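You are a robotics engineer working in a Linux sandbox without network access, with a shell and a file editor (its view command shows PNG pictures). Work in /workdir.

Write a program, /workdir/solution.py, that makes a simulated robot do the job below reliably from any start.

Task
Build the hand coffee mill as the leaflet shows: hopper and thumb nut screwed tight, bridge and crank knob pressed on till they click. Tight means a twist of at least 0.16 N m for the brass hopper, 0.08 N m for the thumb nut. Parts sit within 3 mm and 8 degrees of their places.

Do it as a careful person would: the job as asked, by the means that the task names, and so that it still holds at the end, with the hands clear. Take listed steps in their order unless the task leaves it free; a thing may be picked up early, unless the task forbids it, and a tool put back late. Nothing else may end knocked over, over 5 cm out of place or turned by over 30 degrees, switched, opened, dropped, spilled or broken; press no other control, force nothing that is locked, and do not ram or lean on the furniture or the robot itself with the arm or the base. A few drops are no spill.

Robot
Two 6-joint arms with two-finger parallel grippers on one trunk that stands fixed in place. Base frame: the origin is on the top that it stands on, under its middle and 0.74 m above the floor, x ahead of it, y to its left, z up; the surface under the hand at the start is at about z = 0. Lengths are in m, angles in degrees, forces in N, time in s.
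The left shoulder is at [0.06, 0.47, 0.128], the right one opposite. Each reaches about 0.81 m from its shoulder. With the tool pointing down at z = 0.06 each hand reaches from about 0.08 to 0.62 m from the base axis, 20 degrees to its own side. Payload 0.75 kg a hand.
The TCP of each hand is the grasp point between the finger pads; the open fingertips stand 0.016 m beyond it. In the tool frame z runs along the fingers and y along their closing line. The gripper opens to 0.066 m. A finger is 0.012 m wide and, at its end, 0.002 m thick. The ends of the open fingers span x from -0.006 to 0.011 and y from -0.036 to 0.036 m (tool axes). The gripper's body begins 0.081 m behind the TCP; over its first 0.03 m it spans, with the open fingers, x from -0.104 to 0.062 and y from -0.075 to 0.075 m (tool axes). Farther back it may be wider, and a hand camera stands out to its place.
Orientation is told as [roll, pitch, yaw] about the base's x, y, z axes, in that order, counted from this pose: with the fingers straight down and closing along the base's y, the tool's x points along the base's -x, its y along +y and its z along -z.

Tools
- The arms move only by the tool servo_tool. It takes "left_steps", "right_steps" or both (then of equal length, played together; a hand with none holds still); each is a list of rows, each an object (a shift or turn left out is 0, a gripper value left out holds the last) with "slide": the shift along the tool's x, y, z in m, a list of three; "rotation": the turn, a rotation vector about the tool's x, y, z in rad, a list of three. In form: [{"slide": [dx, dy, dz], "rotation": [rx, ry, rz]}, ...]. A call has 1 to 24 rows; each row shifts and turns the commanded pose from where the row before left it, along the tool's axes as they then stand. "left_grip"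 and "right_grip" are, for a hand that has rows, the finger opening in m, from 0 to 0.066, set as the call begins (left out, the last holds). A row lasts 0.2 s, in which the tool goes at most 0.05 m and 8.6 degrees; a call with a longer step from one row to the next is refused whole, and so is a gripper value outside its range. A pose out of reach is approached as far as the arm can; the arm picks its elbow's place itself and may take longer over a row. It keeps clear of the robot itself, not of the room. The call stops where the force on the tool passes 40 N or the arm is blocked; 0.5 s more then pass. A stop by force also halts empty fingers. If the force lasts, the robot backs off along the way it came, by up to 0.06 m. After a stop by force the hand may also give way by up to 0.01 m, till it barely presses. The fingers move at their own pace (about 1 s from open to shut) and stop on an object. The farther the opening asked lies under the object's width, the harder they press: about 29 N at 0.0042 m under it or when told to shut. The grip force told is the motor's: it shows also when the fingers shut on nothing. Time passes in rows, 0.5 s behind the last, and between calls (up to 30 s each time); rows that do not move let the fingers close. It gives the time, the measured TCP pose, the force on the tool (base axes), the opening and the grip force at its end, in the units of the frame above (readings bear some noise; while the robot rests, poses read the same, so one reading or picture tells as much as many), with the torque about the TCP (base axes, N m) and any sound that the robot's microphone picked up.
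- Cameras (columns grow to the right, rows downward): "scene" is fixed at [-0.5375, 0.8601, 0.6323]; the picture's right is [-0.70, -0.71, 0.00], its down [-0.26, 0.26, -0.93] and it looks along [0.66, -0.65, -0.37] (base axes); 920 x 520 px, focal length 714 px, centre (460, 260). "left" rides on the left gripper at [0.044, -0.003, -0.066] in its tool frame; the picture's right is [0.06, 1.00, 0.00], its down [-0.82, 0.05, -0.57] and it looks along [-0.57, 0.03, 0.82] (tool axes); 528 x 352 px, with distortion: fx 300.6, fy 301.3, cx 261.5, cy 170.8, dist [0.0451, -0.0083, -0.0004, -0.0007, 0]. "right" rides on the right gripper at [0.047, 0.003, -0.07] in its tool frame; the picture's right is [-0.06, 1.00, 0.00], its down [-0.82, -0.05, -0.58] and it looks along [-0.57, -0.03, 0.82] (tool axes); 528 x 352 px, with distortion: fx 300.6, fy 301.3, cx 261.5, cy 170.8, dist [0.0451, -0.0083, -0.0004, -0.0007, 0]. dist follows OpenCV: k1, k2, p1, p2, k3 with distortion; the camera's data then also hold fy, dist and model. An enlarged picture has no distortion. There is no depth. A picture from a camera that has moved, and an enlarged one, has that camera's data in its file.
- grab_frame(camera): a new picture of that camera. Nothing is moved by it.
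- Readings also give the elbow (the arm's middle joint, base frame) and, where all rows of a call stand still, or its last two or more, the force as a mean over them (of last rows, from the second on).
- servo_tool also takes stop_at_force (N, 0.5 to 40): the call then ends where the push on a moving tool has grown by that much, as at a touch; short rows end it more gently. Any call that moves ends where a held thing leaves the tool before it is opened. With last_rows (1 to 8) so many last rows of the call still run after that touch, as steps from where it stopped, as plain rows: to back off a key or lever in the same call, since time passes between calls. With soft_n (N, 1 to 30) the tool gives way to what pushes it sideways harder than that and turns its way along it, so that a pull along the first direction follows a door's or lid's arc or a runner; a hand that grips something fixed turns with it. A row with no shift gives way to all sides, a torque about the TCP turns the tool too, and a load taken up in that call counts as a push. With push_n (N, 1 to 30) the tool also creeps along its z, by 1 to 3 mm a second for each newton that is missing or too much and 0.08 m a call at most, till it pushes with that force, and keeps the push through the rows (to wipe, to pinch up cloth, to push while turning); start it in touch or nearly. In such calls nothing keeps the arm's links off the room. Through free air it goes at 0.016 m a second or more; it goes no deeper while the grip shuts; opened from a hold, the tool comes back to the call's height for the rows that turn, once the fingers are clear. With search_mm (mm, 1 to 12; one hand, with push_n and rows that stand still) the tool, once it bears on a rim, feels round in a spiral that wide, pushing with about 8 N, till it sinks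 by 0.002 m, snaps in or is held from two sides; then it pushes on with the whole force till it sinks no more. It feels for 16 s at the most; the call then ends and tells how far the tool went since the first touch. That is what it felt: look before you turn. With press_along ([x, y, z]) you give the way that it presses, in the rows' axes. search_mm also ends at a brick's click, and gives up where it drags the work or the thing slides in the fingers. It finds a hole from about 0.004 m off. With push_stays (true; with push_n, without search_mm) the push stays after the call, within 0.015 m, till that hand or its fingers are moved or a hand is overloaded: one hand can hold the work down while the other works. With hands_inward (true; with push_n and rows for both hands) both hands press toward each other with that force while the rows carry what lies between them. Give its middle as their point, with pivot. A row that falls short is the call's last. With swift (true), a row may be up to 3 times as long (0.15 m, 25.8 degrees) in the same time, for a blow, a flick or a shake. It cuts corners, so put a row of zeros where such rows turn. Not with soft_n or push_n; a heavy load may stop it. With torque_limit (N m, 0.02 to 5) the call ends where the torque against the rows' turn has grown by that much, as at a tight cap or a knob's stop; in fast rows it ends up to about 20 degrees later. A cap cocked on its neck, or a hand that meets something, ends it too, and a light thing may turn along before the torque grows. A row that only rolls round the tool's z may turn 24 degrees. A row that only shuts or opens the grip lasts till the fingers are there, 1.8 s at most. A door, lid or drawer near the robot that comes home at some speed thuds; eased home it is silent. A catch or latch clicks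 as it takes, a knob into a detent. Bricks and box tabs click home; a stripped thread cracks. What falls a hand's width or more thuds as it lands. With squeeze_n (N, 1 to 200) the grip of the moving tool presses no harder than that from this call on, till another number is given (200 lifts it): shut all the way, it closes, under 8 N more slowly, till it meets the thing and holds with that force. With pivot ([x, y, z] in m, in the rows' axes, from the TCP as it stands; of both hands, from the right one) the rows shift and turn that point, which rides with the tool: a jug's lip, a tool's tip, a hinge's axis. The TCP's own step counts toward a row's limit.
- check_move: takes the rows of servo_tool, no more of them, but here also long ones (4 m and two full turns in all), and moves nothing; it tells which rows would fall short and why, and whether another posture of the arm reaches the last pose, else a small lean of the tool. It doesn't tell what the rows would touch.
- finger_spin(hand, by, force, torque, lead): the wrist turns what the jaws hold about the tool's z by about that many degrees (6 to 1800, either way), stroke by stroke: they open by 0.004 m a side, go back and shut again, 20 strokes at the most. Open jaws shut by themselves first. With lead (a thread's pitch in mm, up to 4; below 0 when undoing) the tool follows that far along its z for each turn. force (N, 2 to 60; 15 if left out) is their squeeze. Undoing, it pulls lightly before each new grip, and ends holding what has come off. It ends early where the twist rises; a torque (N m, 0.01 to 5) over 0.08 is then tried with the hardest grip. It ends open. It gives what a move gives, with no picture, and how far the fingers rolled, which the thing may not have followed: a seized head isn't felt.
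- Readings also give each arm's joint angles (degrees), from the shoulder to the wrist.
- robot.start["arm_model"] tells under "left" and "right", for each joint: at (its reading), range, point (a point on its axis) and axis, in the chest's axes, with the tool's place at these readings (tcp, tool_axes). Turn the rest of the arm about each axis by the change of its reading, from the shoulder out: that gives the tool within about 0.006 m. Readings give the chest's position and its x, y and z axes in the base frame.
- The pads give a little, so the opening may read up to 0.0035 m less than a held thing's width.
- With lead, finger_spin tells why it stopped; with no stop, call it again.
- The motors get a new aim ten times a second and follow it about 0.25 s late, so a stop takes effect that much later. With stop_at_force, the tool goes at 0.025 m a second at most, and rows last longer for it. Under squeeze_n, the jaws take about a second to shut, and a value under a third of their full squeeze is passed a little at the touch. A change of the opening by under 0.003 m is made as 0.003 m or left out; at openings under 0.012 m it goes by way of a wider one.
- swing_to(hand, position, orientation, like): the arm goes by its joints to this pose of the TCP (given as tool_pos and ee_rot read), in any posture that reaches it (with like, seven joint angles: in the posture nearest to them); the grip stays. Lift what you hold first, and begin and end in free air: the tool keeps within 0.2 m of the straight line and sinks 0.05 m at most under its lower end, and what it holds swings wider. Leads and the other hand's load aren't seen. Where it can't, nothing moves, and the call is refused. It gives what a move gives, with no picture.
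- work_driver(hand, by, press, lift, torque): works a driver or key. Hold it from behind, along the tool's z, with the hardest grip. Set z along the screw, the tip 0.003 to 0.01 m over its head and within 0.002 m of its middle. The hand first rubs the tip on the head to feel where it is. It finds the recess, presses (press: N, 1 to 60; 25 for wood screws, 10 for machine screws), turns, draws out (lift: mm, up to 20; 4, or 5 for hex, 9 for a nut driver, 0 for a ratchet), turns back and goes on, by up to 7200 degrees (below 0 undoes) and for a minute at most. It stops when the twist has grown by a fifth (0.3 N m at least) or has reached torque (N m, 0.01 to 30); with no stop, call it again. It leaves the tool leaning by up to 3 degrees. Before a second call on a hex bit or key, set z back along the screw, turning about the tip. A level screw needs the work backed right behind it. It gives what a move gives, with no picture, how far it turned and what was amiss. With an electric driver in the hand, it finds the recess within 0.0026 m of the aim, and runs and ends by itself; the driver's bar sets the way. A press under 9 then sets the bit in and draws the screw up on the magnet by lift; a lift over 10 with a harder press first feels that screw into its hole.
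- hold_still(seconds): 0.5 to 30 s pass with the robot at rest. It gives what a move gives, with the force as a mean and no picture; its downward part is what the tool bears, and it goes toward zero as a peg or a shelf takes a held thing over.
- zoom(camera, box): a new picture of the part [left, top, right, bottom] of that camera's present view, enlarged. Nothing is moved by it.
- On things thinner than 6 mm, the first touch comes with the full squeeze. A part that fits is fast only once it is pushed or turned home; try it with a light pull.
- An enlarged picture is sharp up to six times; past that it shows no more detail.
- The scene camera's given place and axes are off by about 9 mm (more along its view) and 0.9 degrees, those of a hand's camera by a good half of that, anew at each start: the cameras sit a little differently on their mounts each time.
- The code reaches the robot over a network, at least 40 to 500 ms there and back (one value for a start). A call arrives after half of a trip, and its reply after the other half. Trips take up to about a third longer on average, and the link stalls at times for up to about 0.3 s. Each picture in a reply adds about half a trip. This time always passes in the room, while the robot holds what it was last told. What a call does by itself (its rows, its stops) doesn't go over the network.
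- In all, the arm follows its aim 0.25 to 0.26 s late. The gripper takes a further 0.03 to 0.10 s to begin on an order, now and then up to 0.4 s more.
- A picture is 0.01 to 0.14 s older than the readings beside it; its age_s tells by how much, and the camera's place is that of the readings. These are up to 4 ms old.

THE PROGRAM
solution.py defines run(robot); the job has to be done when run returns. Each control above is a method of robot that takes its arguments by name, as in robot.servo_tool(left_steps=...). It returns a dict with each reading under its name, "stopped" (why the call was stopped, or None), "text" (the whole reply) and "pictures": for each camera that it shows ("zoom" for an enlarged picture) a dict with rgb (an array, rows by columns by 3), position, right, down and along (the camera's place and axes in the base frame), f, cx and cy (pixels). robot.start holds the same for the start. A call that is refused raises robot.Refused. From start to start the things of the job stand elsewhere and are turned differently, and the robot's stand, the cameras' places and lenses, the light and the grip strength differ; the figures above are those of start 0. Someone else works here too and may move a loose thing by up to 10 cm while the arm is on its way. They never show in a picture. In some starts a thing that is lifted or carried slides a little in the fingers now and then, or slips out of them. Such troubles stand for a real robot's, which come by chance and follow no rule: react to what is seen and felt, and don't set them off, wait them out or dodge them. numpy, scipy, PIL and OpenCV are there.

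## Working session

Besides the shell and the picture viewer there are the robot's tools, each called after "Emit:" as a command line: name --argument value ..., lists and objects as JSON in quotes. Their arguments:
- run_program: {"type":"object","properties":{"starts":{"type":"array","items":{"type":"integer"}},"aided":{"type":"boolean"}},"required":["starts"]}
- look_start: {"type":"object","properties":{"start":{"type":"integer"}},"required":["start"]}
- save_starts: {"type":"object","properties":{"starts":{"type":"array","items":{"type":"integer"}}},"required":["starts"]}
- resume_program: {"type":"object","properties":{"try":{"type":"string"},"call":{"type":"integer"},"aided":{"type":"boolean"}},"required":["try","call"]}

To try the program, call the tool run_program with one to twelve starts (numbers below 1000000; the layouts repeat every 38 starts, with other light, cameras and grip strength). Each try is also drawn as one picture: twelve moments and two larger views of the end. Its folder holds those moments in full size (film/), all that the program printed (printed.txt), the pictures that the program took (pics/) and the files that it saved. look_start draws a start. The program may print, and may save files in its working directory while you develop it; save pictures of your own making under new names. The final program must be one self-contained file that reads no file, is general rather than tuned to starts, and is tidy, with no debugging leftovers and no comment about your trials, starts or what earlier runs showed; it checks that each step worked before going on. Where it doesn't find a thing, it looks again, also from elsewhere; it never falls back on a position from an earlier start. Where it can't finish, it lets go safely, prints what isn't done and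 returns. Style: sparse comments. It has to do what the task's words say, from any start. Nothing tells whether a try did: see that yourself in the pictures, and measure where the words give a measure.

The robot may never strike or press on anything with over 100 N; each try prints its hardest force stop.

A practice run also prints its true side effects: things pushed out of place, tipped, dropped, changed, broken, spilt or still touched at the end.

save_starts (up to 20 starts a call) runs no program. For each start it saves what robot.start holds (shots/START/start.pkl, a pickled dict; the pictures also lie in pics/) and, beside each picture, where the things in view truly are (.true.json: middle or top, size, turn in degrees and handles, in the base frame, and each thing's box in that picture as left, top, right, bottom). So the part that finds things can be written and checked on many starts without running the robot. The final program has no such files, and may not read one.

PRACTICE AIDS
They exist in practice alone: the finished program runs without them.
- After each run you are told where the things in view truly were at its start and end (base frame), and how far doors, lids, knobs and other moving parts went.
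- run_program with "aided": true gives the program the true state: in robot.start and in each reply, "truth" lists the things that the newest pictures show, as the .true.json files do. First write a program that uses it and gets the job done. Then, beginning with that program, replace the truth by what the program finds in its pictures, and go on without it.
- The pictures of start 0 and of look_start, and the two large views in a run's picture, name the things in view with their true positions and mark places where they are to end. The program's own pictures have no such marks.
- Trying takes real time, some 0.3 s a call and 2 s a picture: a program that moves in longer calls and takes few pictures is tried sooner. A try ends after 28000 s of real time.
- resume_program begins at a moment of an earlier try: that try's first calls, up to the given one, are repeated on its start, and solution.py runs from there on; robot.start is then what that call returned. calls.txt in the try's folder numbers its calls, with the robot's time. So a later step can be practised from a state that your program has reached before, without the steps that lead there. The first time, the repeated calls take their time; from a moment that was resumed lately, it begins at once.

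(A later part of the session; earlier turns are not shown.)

```bash
cd /workdir; cat src/p3_fit.py src/p4_arm.py
```

```text
# ---------------------------------------------------------------- fitting a shape to pictures

SLIDE = 24


class View:
    """An undistorted picture, the camera's pose and what of the robot stands in the way."""

    def __init__(self, picture):
        self.rgb = picture['rgb']
        self.f, self.centre = picture['f'], np.array([picture['cx'], picture['cy']]) - 0.5
        self.size = np.array(self.rgb.shape[1::-1])
        self.told = pose(picture['position'], squared_up(np.c_[picture['right'], picture['down'], picture['along']]))
        self.camera, self.blockers, self.grains = self.told, [], {}
        self.tone = cv2.GaussianBlur(self.rgb.astype(np.float32), (0, 0), 0.7) + 25

    @property
    def eye(self):
        return self.camera[:3, 3]

    def local(self, points):
        return (np.asarray(points) - self.eye) @ self.camera[:3, :3]

    def pixels(self, points):
        points = self.local(points)
        return points[..., :2] / np.maximum(points[..., 2:], 1e-3) * self.f + self.centre

    def rays(self, pixels):
        xy = (np.asarray(pixels, float) - self.centre) / self.f
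        return unit(np.concatenate([xy, np.ones_like(xy[..., :1])], -1) @ self.camera[:3, :3].T)

    def at_height(self, pixels, z):
        rays = self.rays(pixels)
        return self.eye + rays * ((z - self.eye[2]) / np.minimum(rays[..., 2:], -0.02))

    def inside(self, pixels, margin=2):
        return ((pixels > margin) & (pixels < self.size - 1 - margin)).all(-1)

    def steps(self, pixels, normals, reach):
        """The change in tone along each normal from -reach to reach pixels, and the tone there."""
        along = np.arange(-reach - 1, reach + 2, dtype=np.float32)[None, :, None]
        line = pixels[:, None].astype(np.float32) + along * normals[:, None].astype(np.float32)
        aside = (normals[:, None, ::-1] * (1, -1)).astype(np.float32)
        tone = sum(cv2.remap(self.tone, line + k * aside, None, cv2.INTER_LINEAR, borderMode=cv2.BORDER_REPLICATE)
                   for k in (-2.5, -1.25, 0, 1.25, 2.5)) / 5
        change = (tone[:, 2:] - tone[:, :-2]) / 2
        grey = change.mean(2, keepdims=True)
        return np.sqrt(grey[..., 0] ** 2 + 2 * ((change - grey) ** 2).mean(2)), tone[:, 1:-1].mean(2)

    def grain(self, pitch):
        """The direction of the edges, doubled and weighed by how clear they are, in cells of so many pixels."""
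        if pitch not in self.grains:
            soft = np.log(cv2.GaussianBlur(self.tone, (0, 0), 0.35 * pitch))
            small = cv2.resize(soft, None, fx=1 / pitch, fy=1 / pitch, interpolation=cv2.INTER_AREA)
            gx, gy = (cv2.Sobel(small, cv2.CV_32F, *d, ksize=3, scale=0.125) for d in ((1, 0), (0, 1)))
            xx, xy, yy = (gx * gx).mean(2), (gx * gy).mean(2), (gy * gy).mean(2)
            size = np.sqrt(xx + yy)
            worth = clarity(0.7 * size) * size / np.maximum(cv2.dilate(size, np.ones((3, 3))), 1e-6) / (xx + yy + 1e-9)
            self.grains[pitch] = [np.pad(a * worth, SLIDE + 2) for a in (xx - yy, 2 * xy)]
        return self.grains[pitch]


def outline(view, shape, T, blockers=()):
    """The visible edge points of a shape: places, pixels, normals in the picture, weights and indices."""
    eye = apply(inv(T), view.eye)
    local, tangents, weights = shape.edges(eye)
    points = apply(T, local)
    pixels = view.pixels(points)
    keep = np.flatnonzero((weights > 0) & (view.local(points)[:, 2] > 0.01) & view.inside(pixels, 3))
    keep = keep[~shape.hides(local[keep], eye)]
    for other, where in [*view.blockers, *blockers]:
        back = inv(where)
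        keep = keep[~other.hides(apply(back, points[keep]), apply(back, view.eye))]
    points, pixels = points[keep], pixels[keep]
    way = unit(view.pixels(points + 1e-4 * tangents[keep] @ T[:3, :3].T) - pixels)
    return points, pixels, way[:, ::-1] * (1, -1), weights[keep], keep


def clarity(strength):
    return strength ** 2 / (strength ** 2 + 0.022 ** 2)


def nearest_edges(view, pixels, normals, spread):
    """For each point the likeliest edge along its normal: its distance in pixels and how much it counts."""
    reach = int(np.clip(2.5 * spread, 3, 60))
    s, tone = view.steps(pixels, normals, reach)
    peak = (s[:, 1:-1] >= s[:, :-2]) & (s[:, 1:-1] > s[:, 2:])
    mid = (s / tone)[:, 1:-1]
    away = np.arange(1 - reach, reach)
    worth = peak * clarity(mid) * (mid / (mid.max(1, keepdims=True) + 1e-9)) ** 0.3 * np.exp(-0.5 * (away / spread) ** 2)
    rows, best = np.arange(len(s)), worth.argmax(1)
    a, b, c = s[rows, best], s[rows, best + 1], s[rows, best + 2]
    return away[best] + np.clip(0.5 * (a - c) / (a - 2 * b + c - 1e-9), -0.5, 0.5), (clarity(mid) * peak)[rows, best]


def pixel_rates(view, points, normals, origin):
    """How far each point moves along its normal for a shift of the shape and a turn about its origin."""
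    local = view.local(points)
    shift = view.f / local[:, 2:] * np.c_[normals, -(normals * local[:, :2]).sum(1) / local[:, 2]] @ view.camera[:3, :3].T
    return np.c_[shift, np.cross(points - origin, shift)]


def stiffness(shift, turn):
    return np.diag(1 / np.r_[np.broadcast_to(shift, 3), np.broadcast_to(turn, 3)] ** 2)


class Fit:
    def __init__(self, T, score, count, firmness):
        self.T, self.score, self.count, self.firmness = T, score, count, firmness


def refine(views, shape, T, prior, blockers=(), spreads=(6, 4, 3, 2, 1.5, 1.2), around=None):
    """Moves the pose till the shape's edges lie on the pictures' edges; the prior ties it to where it is expected."""
    around = T if around is None else around
    score, count, H = 0.0, 0, np.zeros((6, 6))
    for spread in spreads:
        rates, misses, counts, weights = [], [], [], []
        for view in views:
            points, pixels, normals, weight, _ = outline(view, shape, T, blockers)
            if len(points):
                miss, clear = nearest_edges(view, pixels, normals, spread)
                rates.append(pixel_rates(view, points, normals, T[:3, 3]))
                misses.append(miss)
                counts.append(clear * weight)
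                weights.append(weight)
        if not rates:
            return Fit(T, 0.0, 0, H)
        J, miss, worth = np.vstack(rates), np.concatenate(misses), np.concatenate(counts)
        pull, step = gap_to(T, around), np.zeros(6)
        for _ in range(4):
            w = worth / (1 + ((miss - J @ step) / (0.6 * spread)) ** 2) ** 2 / (0.7 + 0.5 * spread) ** 2
            H = (J.T * w) @ J
            step = np.linalg.solve(H + prior, J.T @ (w * miss) + prior @ pull)
        T = nudged(T, step)
        count = len(miss)
        score = float(worth @ np.exp(-0.5 * (miss - J @ step) ** 2) / np.concatenate(weights).sum())
    return Fit(T, score, count, H)


def slide_search(view, shape, T, reach, blockers=(), keep=3, same_height=False, finest=1.5):
    """The poses, shifted across the picture by up to so many pixels, at which most edges are met."""
    points, pixels, normals, weights, _ = outline(view, shape, T, blockers)
    if len(pixels) < 12:
        return []
    pitch = max(finest, np.ceil(2 * reach / SLIDE) / 2)
    radius = max(int(reach / pitch), 1)
    u, v = (np.round((pixels + 0.5) / pitch - 0.5).astype(int) + SLIDE + 2 - radius).T
    cos2, sin2 = (sliding_window_view(a, (2 * radius + 1,) * 2)[v, u] for a in view.grain(pitch))
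    nx, ny = normals.T.astype(np.float32)[..., None, None]
    total = np.tensordot(weights.astype(np.float32), np.maximum(cos2 * (nx * nx - ny * ny) + sin2 * (2 * nx * ny), 0) ** 2, 1)
    away = np.arange(-radius, radius + 1)
    total = cv2.GaussianBlur(total, (0, 0), 0.6) * (1 - 0.1 * (away ** 2 + away[:, None] ** 2) / radius ** 2)
    rows, cols = np.nonzero(total >= cv2.dilate(total, np.ones((5, 5))))
    anchor, found = points.mean(0), []
    for k in np.argsort(-total[rows, cols])[:keep]:
        pixel = view.pixels(anchor) + pitch * np.array([away[cols[k]], away[rows[k]]])
        there = view.at_height(pixel, anchor[2]) if same_height else view.eye + view.rays(pixel) * norm(anchor - view.eye)
        found.append((float(total[rows[k], cols[k]] / weights.sum()), shifted(T, there - anchor)))
    return found


def match(view, shape, T, prior, reach, blockers=(), depths=None):
    """The best fit within reach of the expected pose: at its height, or else at these shares of its distance."""
    ray = apply(T, shape.corners.mean(0)) - view.eye
    pixels = min(reach * view.f / norm(ray), 170)
    starts = [T] + [start for depth in depths or (1,)
                    for _, start in slide_search(view, shape, shifted(T, (depth - 1) * ray), pixels, blockers, 2, not depths)]
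    fits = [refine([view], shape, start, prior, blockers, (10, 8, 6, 4, 3, 2, 1.5, 1.2)[0 if depths else 2:]) for start in starts]
    return max(fits, key=lambda fit: fit.score * min(fit.count, 40))

# ---------------------------------------------------------------- one arm

FINGERS_DOWN = np.diag([-1.0, 1.0, -1.0])
OPEN = 0.066
TIP = 0.016
SAG = np.array([0, 2.5, 1.95, 6.4, 2.05, 0]) * DEG
PLAY = np.array([0.25, 0.12, 0.1, 0.12, 0.06, 0.32]) * DEG
LOADED_PLAY = np.array([0, 1.2, 1.1, 0, 0, 0]) * DEG
JITTER = np.array([0.07, 0.12, 0.22, 0.2, 0.25, 0.2]) * DEG
GAIN = np.array([43, 265, 227, 10.4, 37, 10.4])
ERROR_SIZES = np.r_[np.array([1.5, 1.2, 1.2, 4, 4, 4]) * DEG, [4 * MM] * 3, [0.45 * DEG] * 3, np.array([1.0, 1.5, 2.0, 2.0]) * DEG]


class Trouble(Exception):
    pass


def hand_turn(facing, lean=0.0):
    """The tool's axes: the camera looks toward `facing`, and the fingers lean that way from straight down."""
    return rot(EZ * facing) @ rot(-EY * lean) @ FINGERS_DOWN


class Arm:
    """Kinematics and motion. Poses are true ones: the errors learnt from pictures are taken into account."""

    def __init__(self, robot, side):
        self.robot, self.side = robot, side
        self.sign = 1 if side == 'left' else -1
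        start, used = robot.start, [0, 1, 3, 4, 5, 6]
        model = start['arm_model'][side]
        chest = pose(start['chest position'], squared_up(np.transpose(start['chest axes'])))
        self.q0 = np.array(model['at'])[used] * DEG
        self.limits = np.array(model['range'])[used] * DEG
        self.pivots = apply(chest, np.array(model['point'])[used])
        self.axes = unit(np.array(model['axis'])[used]) @ chest[:3, :3].T
        self.home = chest @ pose(model['tcp'], squared_up(np.transpose(model['tool_axes'])))
        self.shoulder = self.pivots[1]
        picture = start['pictures'][side]
        self.told_mount = inv(self.home) @ View(picture).told
        self.lens = picture['f'], np.array([picture['cx'], picture['cy']]), np.array(picture['rgb'].shape[1::-1])
        self.errors = np.zeros(16)
        self.q, self.gap, self.force, self.reply = self.q0.copy(), start[side + '_finger_gap'], np.zeros(3), start
        self.lag = np.zeros(6)
        self.drift = np.zeros((6, 2))
        self.drift_doubt = np.tile(np.diag([0.25, 0.1]) ** 2 * DEG ** 2, (6, 1, 1))
        self.aim = self.chain(self.q - SAG * self.load(self.q))[0]
        self.held, self.lost = None, False

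    def chain(self, q):
        R, t = np.eye(3), np.zeros(3)
        axes, pivots = np.empty((6, 3)), np.empty((6, 3))
        for j in range(6):
            axes[j], pivots[j] = R @ self.axes[j], R @ self.pivots[j] + t
            R = R @ rot(self.axes[j] * (q[j] - self.q0[j]))
            t = pivots[j] - R @ self.pivots[j]
        T = pose(t, R) @ self.home
        return T, np.vstack([np.cross(axes, T[:3, 3] - pivots).T, axes.T]), pivots

    def load(self, q):
        T, J, _ = self.chain(q)
        return J.T @ np.r_[-EZ, 0.1 * T[1, 2], -0.1 * T[0, 2], 0]

    def bend(self, q):
        return self.errors[:6] + np.r_[0, self.errors[12:], 0] * self.load(q)

    def tool(self, q=None):
        q = self.q if q is None else q
        return self.chain(q + self.bend(q))[0]

    @property
    def mount(self):
        return self.told_mount @ pose(self.errors[6:9], self.errors[9:12])

    def invert(self, T, q):
        q = q.copy()
        for _ in range(25):
            now, J, _ = self.chain(q)
            miss = gap_to(now, T)
            if abs(miss).max() < 1e-6:
                return q
            step = np.linalg.solve(J.T @ J + 1e-7 * np.eye(6), J.T @ miss)
            q += step / max(1, abs(step).max() / 0.5)
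        return None

    def solve(self, T, near=None):
        """The motor angles for a true pose, or None."""
        if near is None:
            wrist = T[:3, 3] - 0.2 * T[:3, 2] - self.shoulder
            if norm(wrist) > 0.6:
                return None
            near = np.array([0, 0, 100, 0, 75, 0]) * DEG
            near[0] = wrap(self.q0[0] + self.axes[0, 2] * (heading(wrist) - heading(self.pivots[4] - self.shoulder)))
            seed = self.chain(near)[0]
            near[5] = rotvec(seed.T[:3, :3] @ rot(turn_between(T[:3, 2], seed[:3, 2])) @ T[:3, :3])[2] * (self.axes[5] @ self.home[:3, 2])
            q = self.solve(T, near)
            if q is not None:
                q[5] = wrap(q[5])
            return q
        q = self.invert(T, near + self.bend(near))
        return None if q is None else q - self.bend(q - self.errors[:6])

    def room(self, q):
        """The least angle left to a joint's end or to a stretched or flipped posture."""
        if q is None:
            return -1.0
        return float(min((q - self.limits[:, 0]).min(), (self.limits[:, 1] - q).min(), q[2] - 27 * DEG, 156 * DEG - q[2], q[4] - 12 * DEG))

    def read(self, reply):
        side = self.side
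        if side + '_tool_pos' in reply:
            turn = Rotation.from_euler('xyz', reply[side + '_ee_rot'], degrees=True).as_matrix() @ FINGERS_DOWN
            q = np.array(reply[side + '_joint angles'])[[0, 1, 3, 4, 5, 6]] * DEG
            fine = self.invert(pose(reply[side + '_tool_pos'], turn), q)
            self.q = fine if fine is not None and abs(fine - q).max() < DEG else q
            self.gap, self.force, self.reply = reply[side + '_finger_gap'], np.array(reply[side + '_ft_force']), reply

    def aim_for(self, q, lag, force=None):
        """What to command for the motors to rest at q, pushing with a force."""
        push = 0 if force is None else self.chain(q)[1][:3].T @ force / GAIN
        load = self.load(q)
        return q - SAG * load - self.drift[:, 0] + (PLAY + LOADED_PLAY * abs(load) + self.drift[:, 1]) * lag + push

    def send(self, aims, grip=None, **options):
        """Plays commanded joint angles, one a row. Returns why the arm stopped, if it did."""
        rows = []
        for q in aims:
            T = self.chain(q)[0]
            first, gap = self.aim, gap_to(self.aim, T)
            parts = int(max(norm(gap[:3]) / 0.048, norm(gap[3:]) / (8.3 * DEG))) + 1
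            for k in range(1, parts + 1):
                goal = nudged(first, gap * k / parts)
                step, self.aim = inv(self.aim) @ goal, goal
                rows.append({'slide': step[:3, 3].tolist(), 'rotation': rotvec(step).tolist()})
        if grip is not None:
            options[self.side + '_grip'] = float(np.clip(grip, 0, OPEN))
        rows = rows or [{'slide': [0.0, 0.0, 0.0]}]
        for first in range(0, len(rows), 24):
            reply = self.robot.servo_tool(**{self.side + '_steps': rows[first:first + 24]}, **options)
            options.pop(self.side + '_grip', None)
            self.read(reply)
            if reply['stopped'] or 'short' in reply['text']:
                self.resync()
                return reply['stopped'] or 'fell short'
        return None

    def resync(self):
        self.aim, self.lag, self.lost = self.chain(self.q)[0], np.zeros(6), True

    def play(self, path, grip=None, learn=True, force=None, **options):
        """Follows motor angles, leading each joint by its friction, and then takes the lead off so that it rests."""
        aims, before, start = [], self.q, self.q
        for q in path:
            self.lag = np.clip(self.lag + (q - before) / (0.03 * DEG), -1, 1)
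            aims.append(self.aim_for(q, self.lag, force))
            before = q
        lag, self.lag = self.lag, np.zeros(6)
        stop = self.send(aims + aims[-1:] * 2 + [self.aim_for(before, self.lag, force)], grip, **options)
        if learn and not stop and force is None:
            self.learn(start, before, lag)
        return stop

    def learn(self, start, goal, lag):
        """Updates each joint's sag and friction from where it came to rest."""
        miss = self.q - goal
        if self.lost or abs(miss).max() > 1.4 * DEG:
            self.aim, self.lost = self.chain(self.aim_for(self.q, 0))[0], False
            return
        stirred = np.maximum(abs(goal - start), abs(self.q - start)) > 0.1 * DEG
        for j in np.flatnonzero(stirred & (abs(lag) > 0.99)):
            doubt = self.drift_doubt[j] + np.diag([0.04 * DEG + min(0.01 * abs(goal - start).max(), 0.12 * DEG), 0.015 * DEG]) ** 2
            h = np.array([1, -lag[j]])
            gain = doubt @ h / (h @ doubt @ h + JITTER[j] ** 2)
            self.drift[j] += gain * miss[j]
            self.drift_doubt[j] = doubt - np.outer(gain, h @ doubt)

    @staticmethod
    def timing(rows):
        n = int(np.ceil(rows + min(2.0, 1.5 * rows)))
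        speed = np.minimum(np.minimum(np.arange(n) + 0.5, n - 0.5 - np.arange(n)), 2.5)
        return np.cumsum(speed) / speed.sum()

    def straight(self, T, speed=0.1, start=None):
        q = self.q if start is None else start
        first = self.tool(q)
        gap, path = gap_to(first, T), []
        for s in self.timing(max(norm(gap[:3]) / (0.2 * speed), norm(gap[3:]) / (6.5 * DEG), 0.01)):
            q = self.solve(nudged(first, gap * s), q)
            if self.room(q) < -8 * DEG or (q < self.limits[:, 0]).any() or (q > self.limits[:, 1]).any():
                raise Trouble('a pose is out of reach of the %s arm' % self.side)
            path.append(q)
        return path

    def move(self, T, speed=0.1, grip=None, **options):
        return self.play(self.straight(T, speed), grip, **options)

    def settle(self, T, within=0.4 * MM, tries=6):
        """Corrects the rest position till the fingertips are that close to the pose."""
        for _ in range(tries):
            if self.miss(T) < within:
                break
            if self.play(self.straight(T, 0.05)):
                break
        return self.miss(T)

    def miss(self, T):
        gap = gap_to(self.tool(), T)
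        return max(norm(gap[:3] * (1, 1, 0.6)), 0.06 * norm(gap[3:]))

    def grip(self, opening, **options):
        return self.send([], opening, **options)

    def look(self, target=None, size=None):
        """A picture that just holds a ball of that size at the target; else the whole view."""
        f, centre, full = self.lens
        box = np.r_[0, 0, full]
        if target is not None:
            p = apply(inv(self.tool() @ self.mount), target)
            half = np.clip(f * size / 2 / max(p[2], 0.02), full[1] / 12, full[1] / 2) * np.array([full[0] / full[1], 1])
            middle = np.clip(centre + f * p[:2] / max(p[2], 0.02), half, full - half)
            box = np.r_[middle - half, middle + half]
        return self.snap(box)

    def snap(self, box):
        view = View(self.robot.zoom(camera=self.side, box=[int(round(v)) for v in box])['pictures']['zoom'])
        q = self.invert(view.told @ inv(self.told_mount), self.q)
        if q is not None and abs(q - self.q).max() < 2 * DEG:
            self.q = q
        view.arm, view.q, view.tool, view.camera = self, self.q, self.tool(), self.camera()
        view.blockers = [(finger_shape(round(self.gap / MM, 1)), view.tool)]
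        return view

    def camera(self, q=None):
        return self.tool(q) @ self.mount

    def pose_to_see(self, target, facing, lean, distance):
        turn = hand_turn(facing, lean)
        eye = np.asarray(target) - turn @ self.mount[:3, 2] * distance
        return pose(eye - turn @ self.mount[:3, 3], turn)
```

```bash
cd /workdir; cat src/p5_calib.py src/p6_room.py src/p7_bench.py
```

```text
# ---------------------------------------------------------------- learning the arms' errors

def skew(v):
    return np.array([[0, -v[2], v[1]], [v[2], 0, -v[0]], [-v[1], v[0], 0]])


class Calibration:
    """Joint, bending and camera errors of both arms, fitted to sightings of the case and of the fingertips."""

    def __init__(self, arms):
        self.arms, self.sightings, self.tips, self.stands = arms, [], {}, []

    @property
    def case(self):
        x, y, yaw = self.stands[-1]
        return pose((x, y, 0), EZ * yaw)

    def new_stand(self, T):
        self.stands.append(np.array([T[0, 3], T[1, 3], heading(T[:3, 0])]))

    def add(self, view, fit):
        self.sightings.append((view.arm, view.q, *self.in_camera(view, fit, 0.35 * MM, 0.15 * DEG), len(self.stands) - 1))
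        self.solve()

    def add_tips(self, view, fit):
        self.tips[view.arm] = self.in_camera(view, fit, 0.15 * MM, 0.15 * DEG)
        self.solve()

    @staticmethod
    def in_camera(view, fit, shift, turn):
        axes = np.kron(np.eye(2), view.camera[:3, :3])
        doubt = np.linalg.inv(axes.T @ fit.firmness @ axes + stiffness(0.02, 0.2)) + np.linalg.inv(stiffness(shift, turn))
        return inv(view.camera) @ fit.T, np.linalg.inv(doubt)

    def solve(self):
        for _ in range(4):
            n = 32 + 3 * len(self.stands)
            H, g = np.eye(n) * 1e-2, np.zeros(n)
            for k, arm in enumerate(self.arms):
                own = np.arange(16 * k, 16 * k + 16)
                H[own, own] += ERROR_SIZES ** -2
                g[own] -= arm.errors / ERROR_SIZES ** 2
                if arm in self.tips:
                    seen, firmness = self.tips[arm]
                    J = np.block([[np.eye(3), -skew(seen[:3, 3])], [np.zeros((3, 3)), np.eye(3)]])
                    miss = gap_to(seen, inv(arm.mount))
                    H[np.ix_(own[6:12], own[6:12])] += J.T @ firmness @ J
                    g[own[6:12]] += J.T @ firmness @ miss
            for arm, q, seen, firmness, stand in self.sightings:
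                tool, rates, _ = arm.chain(q + arm.bend(q))
                camera = tool @ arm.mount
                back, where = camera[:3, :3].T, camera @ seen
                rates[:3] += np.cross(rates[3:].T, where[:3, 3] - tool[:3, 3]).T
                J, k = np.zeros((6, n)), 16 * self.arms.index(arm)
                J[:, k:k + 6] = np.vstack([back @ rates[:3], back @ rates[3:]])
                J[:, k + 6:k + 12] = np.block([[np.eye(3), -skew(seen[:3, 3])], [np.zeros((3, 3)), np.eye(3)]])
                J[:, k + 12:k + 16] = J[:, k + 1:k + 5] * arm.load(q)[1:5]
                J[:3, 32 + 3 * stand:34 + 3 * stand], J[3:, 34 + 3 * stand] = -back[:, :2], -back[:, 2]
                x, y, yaw = self.stands[stand]
                miss = gap_to(seen, inv(camera) @ pose((x, y, 0), EZ * yaw))
                miss[3:] -= back[:, 2] * np.round(miss[3:] @ back[:, 2] / (np.pi / 2)) * np.pi / 2
                weight = firmness / (1 + miss @ firmness @ miss / 60) if len(self.sightings) > 12 else firmness
                H += J.T @ weight @ J
                g += J.T @ weight @ miss
            step = np.linalg.solve(H, g)
            for k, arm in enumerate(self.arms):
                arm.errors = arm.errors + step[16 * k:16 * k + 16]
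            self.stands = list(np.array(self.stands).reshape(-1, 3) + step[32:].reshape(-1, 3))



# ---------------------------------------------------------------- keeping clear

FINGER = np.array([(16, -6, 11, 0, 3), (-10, -10.5, 14, 0, 14), (-40, -21, 20, 5, 28), (-81, -21, 20, 5, 42)], float)
HAND_BODY = ([(x, y, -96, 15) for x in (-20, 0, 20) for y in range(-60, 61, 20)] + [(47, 0, -76, 16), (47, 0, -96, 16)]
             + [(x, y, -97, 16) for x in (-42, -66, -90) for y in (-20, 0, 20)]
             + [(0, y, -130, 40) for y in (-25, 25)] + [(-70, 0, -130, 40), (0, 0, -170, 42), (0, 0, -205, 42)])


@lru_cache(64)
def hand_balls(gap_mm):
    balls = list(HAND_BODY)
    for z in (16, 11, 5, -2, -10, -20, -30, -42, -56, -70):
        x0, x1, y0, y1 = (np.interp(-z, -FINGER[:, 0], FINGER[:, k]) for k in range(1, 5))
        balls += [(x, s * (gap_mm / 2 + y), z, 0) for x in np.linspace(x0, x1, 4) for y in (y0, y1) for s in (-1, 1)]
    return np.array(balls) * MM


@lru_cache(64)
def finger_shape(gap_mm):
    shape = Shape()
    for side in (-1, 1):
        def at(x, y, z):
            return x, side * (gap_mm / 2 + y), z
        a, b, b2, c, d = at(-0.94, -0.15, 15.65), at(8.92, 0, 15.9), at(8.92, 1.55, 15.9), at(-10.24, 2.46, -10), at(13.9, 13.57, -10)
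        shape.line(a, c, 16).line(a, b, 10).line(b, b2, 1).line(b2, d, 16)
        shape.hull([at(x, y, 16.2) for x in (-1.2, 9.2) for y in (-0.2, 2)]
                   + [at(x, y, z) for z, x0, x1, y0, y1 in FINGER[1:3] for x in (x0, x1) for y in (y0, y1)])
    return shape


class Thing:
    def __init__(self, kind, T):
        self.kind, self.T = kind, T

    @property
    def middle(self):
        return apply(self.T, self.kind.middle)


class Space:
    """Rounded boxes, and how near balls come to them."""

    def __init__(self, solids):
        backs = np.array([inv(T @ pose(box[:3])) for T, box in solids])
        self.turns, self.shifts = backs[:, :3, :3].transpose(0, 2, 1), backs[:, None, :3, 3]
        boxes = np.array([box for _, box in solids])[:, None]
        self.core, self.corner = boxes[..., 3:6] - boxes[..., 6:] * (1, 1, 0), boxes[..., 6]

    def distances(self, points):
        x, y, z = np.moveaxis(abs(points @ self.turns + self.shifts) - self.core, 2, 0)
        side = np.hypot(np.maximum(x, 0), np.maximum(y, 0)) + np.minimum(np.maximum(x, y), 0) - self.corner
        return (np.hypot(np.maximum(side, 0), np.maximum(z, 0)) + np.minimum(np.maximum(side, z), 0)).min(0)

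    def clearance(self, balls):
        return float((self.distances(balls[:, :3]) - balls[:, 3]).min())


def placed(T, balls):
    return np.c_[apply(T, balls[:, :3]), balls[:, 3]]


def arm_balls(arm, q, gap=None, held=None):
    """Balls round the fingers, the hand, the forearm and what is held."""
    tool, _, pivots = arm.chain(q + arm.bend(q))
    forearm = pivots[2] + np.linspace(0, 0.8, 5)[:, None] * (pivots[4] - pivots[2])
    balls = [placed(tool, hand_balls(round((arm.gap if gap is None else gap) / MM))), np.c_[forearm, np.full(5, 0.04)]]
    if held is not None:
        corners = apply(tool @ held.T, held.kind.shape.corners)
        balls.append(np.c_[corners, np.zeros(len(corners))])
    return np.vstack(balls)


def tucked(arm, q, floor, outer):
    """The posture with the hand raised to a height and the wrist drawn into easy reach."""
    T = arm.tool(q)
    wrist = T[:3, 3] - 0.2 * T[:3, 2] - arm.shoulder
    rise = max(floor - T[2, 3], 0)
    out = np.hypot(wrist[0], wrist[1])
    limit = np.sqrt(max(0.57 ** 2 - (wrist[2] + rise) ** 2, 0.04))
    return arm.solve(shifted(T, np.r_[wrist[:2] * (np.clip(out, 0.3, min(outer, limit)) / out - 1), rise]), q)


def sweep(arm, a, b):
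    A, B = arm.tool(a), arm.tool(b)
    rows = max(norm(B[:3, 3] - A[:3, 3]) / 0.036, abs(b - a).max() / (7 * DEG), norm(gap_to(A, B)[3:]) / (7 * DEG), 0.01)
    return [a + s * (b - a) for s in arm.timing(rows)]


def route(arm, space, goal, margin=0.02):
    """Motor angles, one set a row, that lead to the goal clear of everything; or None."""
    ends = [(arm.tool(q)[:3, 3], space.clearance(arm_balls(arm, q, held=arm.held)) - 2 * MM) for q in (arm.q, goal)]

    def clear(q):
        tip = arm.tool(q)[:3, 3]
        need = min(margin, *(room + 0.15 * norm(tip - end) for end, room in ends))
        return space.clearance(arm_balls(arm, q, held=arm.held)) > need

    def detours():
        yield []
        for floor in (0.08, 0.12, 0.16, 0.2, 0.24, 0.29):
            for outer in (0.6, 0.45, 0.35):
                first, last = tucked(arm, arm.q, floor, outer), tucked(arm, goal, floor, outer)
                yield from ([first], [last], [first, last])
        chance = np.random.default_rng(0)
        for _ in range(150):
            yield [tucked(arm, q + chance.normal(0, 0.2, 6), chance.uniform(0.05, 0.3), 0.6) for q in (arm.q, goal)]

    for vias in detours():
        if all(arm.room(q) > 0 for q in vias):
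            stops = [arm.q] + vias + [goal]
            path = [q for a, b in zip(stops, stops[1:]) for q in sweep(arm, a, b)]
            if all(clear(q) for q in path[2::4] + path):
                return path
    return None


# ---------------------------------------------------------------- looking, taking and putting down

SITE = np.array([0.195, 0.0, 0.0])
FLAT = stiffness((0.02, 0.02, 1.5 * MM), (0.5 * DEG, 0.5 * DEG, 10 * DEG))
FREE = stiffness(0.01, 10 * DEG)


def box(middle, half, corner=0.0):
    return np.eye(4), np.r_[middle, half, corner]


def grip_pose(grip, way, lean):
    """The tool's pose on a part, with the lowest corner of the fingers at the grip's height."""
    x = 2 + 7 * np.sin(lean)
    height = grip[3] + 3 * np.cos(lean) + max((11 - x) * np.sin(lean), (-6 - x) * np.sin(lean))
    return pose(np.array([grip[0], grip[1], height]) * MM, hand_turn(way, lean)) @ pose((-x * MM, 0, 3 * MM - TIP))


class Bench:
    def __init__(self, robot):
        self.robot = robot
        self.arms = self.left, self.right = [Arm(robot, side) for side in ('left', 'right')]
        self.calibration = Calibration(self.arms)
        self.case, self.loose, self.built, self.boards = None, [], [], []
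        self.room = [box((0, 0, -0.5), (2, 2, 0.5)), box((0, -1.095, 0), (2, 0.5, 2)), box((0, 0, 0), (0.06, 0.06, 1), 0.06)]
        for arm in self.arms:
            self.room += [box(arm.shoulder * (1, 1, 0), (0.105, 0.105, 0.022), 0.04), box(arm.shoulder * (1, 1, 0), (0.07, 0.07, 0.16), 0.07)]

    def mill(self):
        return [self.case] + [Thing(part.kind, self.case.T @ part.T) for part in self.built] if self.case else []

    def space(self, arm, without=()):
        things = [thing for thing in self.loose + self.mill() if thing not in without]
        other = self.right if arm is self.left else self.left
        balls = [ball for ball in arm_balls(other, other.q) if ball[3] > 0.03] + [np.r_[other.tool()[:3, 3], 0.045]]
        return Space(self.room + self.boards + [(thing.T, bulk) for thing in things for bulk in thing.kind.bulk]
                     + [box(ball[:3], [ball[3]] * 3, ball[3]) for ball in balls])

    def shapes(self, without=()):
        return [(thing.kind.shape, thing.T) for thing in self.loose + self.mill() if thing not in without]

    def go(self, arm, goal, grip=None, without=()):
        path = route(arm, self.space(arm, without), goal)
        if path is None:
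            raise Trouble('no free way for the %s arm' % arm.side)
        stop = arm.play(path, grip)
        if stop:
            raise Trouble('the %s arm was stopped: %s' % (arm.side, stop))

    def park(self, arm):
        self.go(arm, arm.solve(pose((0.33, 0.39 * arm.sign, 0.26), hand_turn(-0.3 * arm.sign))))

    def vantage(self, arm, target, distance, turn=0.0, lean=0.0):
        """A free posture from which the camera sees the target, as near as may be to the one asked for."""
        space, facing = self.space(arm), heading(target - arm.shoulder) + turn
        options = product((0, 20, -20, 45, -45, 90, -90), (0, 10, -10, 20, -20, 32), (0, 0.03, 0.06, 0.1))
        for aside, more, farther in sorted(options, key=lambda o: abs(o[0]) / 2 + abs(o[1]) + 400 * o[2]):
            q = arm.solve(arm.pose_to_see(target, facing + aside * DEG, lean + more * DEG, distance + farther))
            if arm.room(q) > 3 * DEG and space.clearance(arm_balls(arm, q, held=arm.held)) > 0.018:
                return q
        raise Trouble('no place to look from')

    def learn_fingers(self, arm):
        for gap in (0.02, OPEN):
            arm.grip(gap)
            view = arm.snap([110, 20, 418, 225])
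            fingers, view.blockers = view.blockers[0][0].bare(), []
            fit = match(view, fingers, view.tool, stiffness(6 * MM, 0.5 * DEG), 0.016, depths=(0.86, 0.93, 1, 1.07, 1.15))
            print('fingers', arm.side, round(fit.score, 2), gap_to(view.tool, fit.T) * 1000)
            self.calibration.add_tips(view, fit)

    def find_case(self, view, around, reach):
        """Searches a picture for the case, in any turn. Of its four like turns, the nearest to the last is given."""
        found, steps = [], np.arange(-reach, reach + 0.01, 0.06)
        for x, y, yaw in product(steps, steps, np.arange(0, 90, 15) * DEG):
            T = pose(around * (1, 1, 0) + (x, y, 0), EZ * yaw)
            if view.inside(view.pixels(apply(T, CASE.middle))):
                pixels = 0.04 * view.f / norm(T[:3, 3] - view.eye)
                found += slide_search(view, PLAIN_CASE, T, pixels, keep=1, same_height=True, finest=3.0)
        found.sort(key=lambda item: -item[0])
        fits = [refine([view], PLAIN_CASE, T, FREE, (), (10, 8, 6, 5, 4, 3, 2, 1.5, 1.2)) for _, T in found[:6]]
        fit = max(fits, key=lambda fit: fit.score * min(fit.count, 150))
        print('find case', [round(s, 2) for s, _ in found[:6]], [round(f.score, 2) for f in fits], fit.T[:3, 3])
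        off = heading(fit.T[:3, 0]) - heading(self.case.T[:3, 0])
        fit.T = fit.T @ pose(turn=EZ * (wrap(off, np.pi / 2) - off))
        return fit

    def sight_case(self, arm, turn=0.0, lean=0.0, distance=0.24, first=False):
        for _ in range(3):
            self.go(arm, self.vantage(arm, self.case.middle, distance, turn, lean))
            view = arm.look(self.case.middle, 0.2 if first else 0.17)
            fit = match(view, CASE.shape, self.case.T, FREE, 0.03 if first else 0.015, depths=(0.93, 1, 1.07) if first else (1,))
            print('case', arm.side, round(fit.score, 2), gap_to(self.case.T, fit.T) / np.r_[[MM] * 3, [DEG] * 3])
            if fit.score > 0.55:
                self.calibration.add(view, fit)
                self.case.T = self.calibration.case
                return
            fit = self.find_case(arm.look(), self.case.middle, 0.12)
            if fit.score > 0.5:
                self.calibration.new_stand(fit.T)
                self.case.T = self.calibration.case
        raise Trouble('the case is not to be seen')

    def plan_grips(self, arm, thing, usable=lambda held: 0.0, leans=(0, 8, -8, 16, -16, 25, -25, 35, -35)):
        """The best free grip: the postures over it and on it, the opening, and the part's pose in the hand."""
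        space, best = self.space(arm, [thing]), None
        for lean in np.array(leans) * DEG:
            for rank, grip in enumerate(thing.kind.grips):
                cost = abs(lean) / DEG + 2 * rank
                for way in np.arange(0, 360, 15) * DEG if grip[4] is None else [grip[4] * DEG]:
                    if best and best[0] < cost:
                        break
                    G = grip_pose(grip, way, lean)
                    on = arm.solve(thing.T @ G)
                    rise = thing.kind.height - grip[3] * MM + 0.015
                    over = arm.solve(shifted(thing.T @ G, thing.T[:3, 2] * min(rise, 0.05)), on) if arm.room(on) > 0 else None
                    if arm.room(over) <= 0:
                        continue
                    for spare in (12, 7):
                        opening = min((grip[2] + spare) * MM, OPEN)
                        free = min(space.clearance(arm_balls(arm, q, opening)) for q in (on, (on + over) / 2, over))
                        if free > 0.6 * MM:
                            total = (cost + 12 - spare + 3 * max(3 - free / MM, 0) + abs(on[5]) / DEG / 40 + abs(on[3]) / DEG / 20
                                     + max(12 - arm.room(over) / DEG, 0) / 2)
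                            if not best or total < best[0]:
                                total += usable(inv(G))
                                if total < (best[0] if best else np.inf):
                                    best = total, over, on, opening, G
        return best and best[1:]

    def see_thing(self, arm, thing, prior=FREE, reach=0.012):
        view = arm.look(thing.middle, thing.kind.size + 2 * reach)
        fit = match(view, thing.kind.shape, thing.T, prior, reach, self.shapes([thing]))
        print('see', thing.kind.name, round(fit.score, 2), fit.count, gap_to(thing.T, fit.T) / np.r_[[MM] * 3, [DEG] * 3])
        self.robot.note(view=(thing.kind.name, fit.T, view.camera))
        return fit

    def see_held(self, arm):
        held, tool = arm.held, arm.tool()
        view = arm.look(apply(tool, held.middle), held.kind.size + 0.012)
        axes = np.kron(np.eye(2), view.tool[:3, :3])
        prior = axes @ stiffness((4 * MM, 1 * MM, 4 * MM), (2 * DEG, 8 * DEG, 3 * DEG)) @ axes.T
        fit = match(view, held.kind.shape, view.tool @ held.T, prior, 0.004, depths=(1,))
        print('held', held.kind.name, round(fit.score, 2), fit.count, gap_to(held.T, inv(view.tool) @ fit.T) / np.r_[[MM] * 3, [DEG] * 3], 'gap', arm.gap)
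        self.robot.note(view=(held.kind.name, fit.T, view.camera))
        held.T = inv(view.tool) @ fit.T
        return fit

    def take(self, arm, thing, usable=lambda held: 0.0, lift=0.02):
        self.go(arm, self.vantage(arm, thing.middle, 0.15 + 0.5 * thing.kind.size), OPEN)
        thing.T = self.see_thing(arm, thing, FLAT).T
        over, on, opening, G = self.plan_grips(arm, thing, usable)
        self.go(arm, over, opening)
        thing.T = self.see_thing(arm, thing, FLAT, 0.004).T
        goal, up = thing.T @ G, thing.T[:3, 2]
        arm.settle(shifted(goal, up * ((arm.tool()[:3, 3] - goal[:3, 3]) @ up)), 0.8 * MM, 3)
        arm.move(goal, 0.05)
        arm.settle(goal, 0.6 * MM, 3)
        print('at grip', gap_to(arm.tool(), goal)[:3] / MM)
        held = Thing(thing.kind, inv(arm.tool()) @ thing.T)
        arm.grip(0)
        if thing in self.loose:
            self.loose.remove(thing)
        arm.held = held
        arm.move(shifted(arm.tool(), lift * EZ), 0.05, learn=False)
        self.see_held(arm)

    def see_case(self, arm):
        view = arm.look(self.case.middle, 0.19)
        if arm.held:
            view.blockers.append((arm.held.kind.shape, view.tool @ arm.held.T))
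        fit = match(view, CASE.shape, self.case.T, FLAT, 0.008, self.shapes([self.case]))
        print('case', round(fit.score, 2), fit.count, gap_to(self.case.T, fit.T) / np.r_[[MM] * 3, [DEG] * 3])
        self.robot.note(view=('case', fit.T, view.camera))
        self.case.T = fit.T

    def plan_put(self, arm, held, target, rise, turns=None, without=()):
        """The cheapest turn about the target's axis in which the arm can lower the part onto it."""
        space, best = self.space(arm, without), (np.inf, None)
        for turn in np.arange(0, 360, 20) * DEG if turns is None else turns:
            tool = target @ pose(turn=EZ * turn) @ inv(held)
            low = arm.solve(tool)
            high = arm.solve(shifted(tool, rise), low) if arm.room(low) > 0 else None
            if arm.room(high) > 0:
                cost = abs(low[5]) / DEG / 40 + abs(low[3]) / DEG / 20 + max(14 - arm.room(high) / DEG, 0) / 2
                if cost < best[0] and min(space.clearance(arm_balls(arm, q, 0.03)) for q in (low, high)) > 0:
                    best = cost, turn
        return best
```

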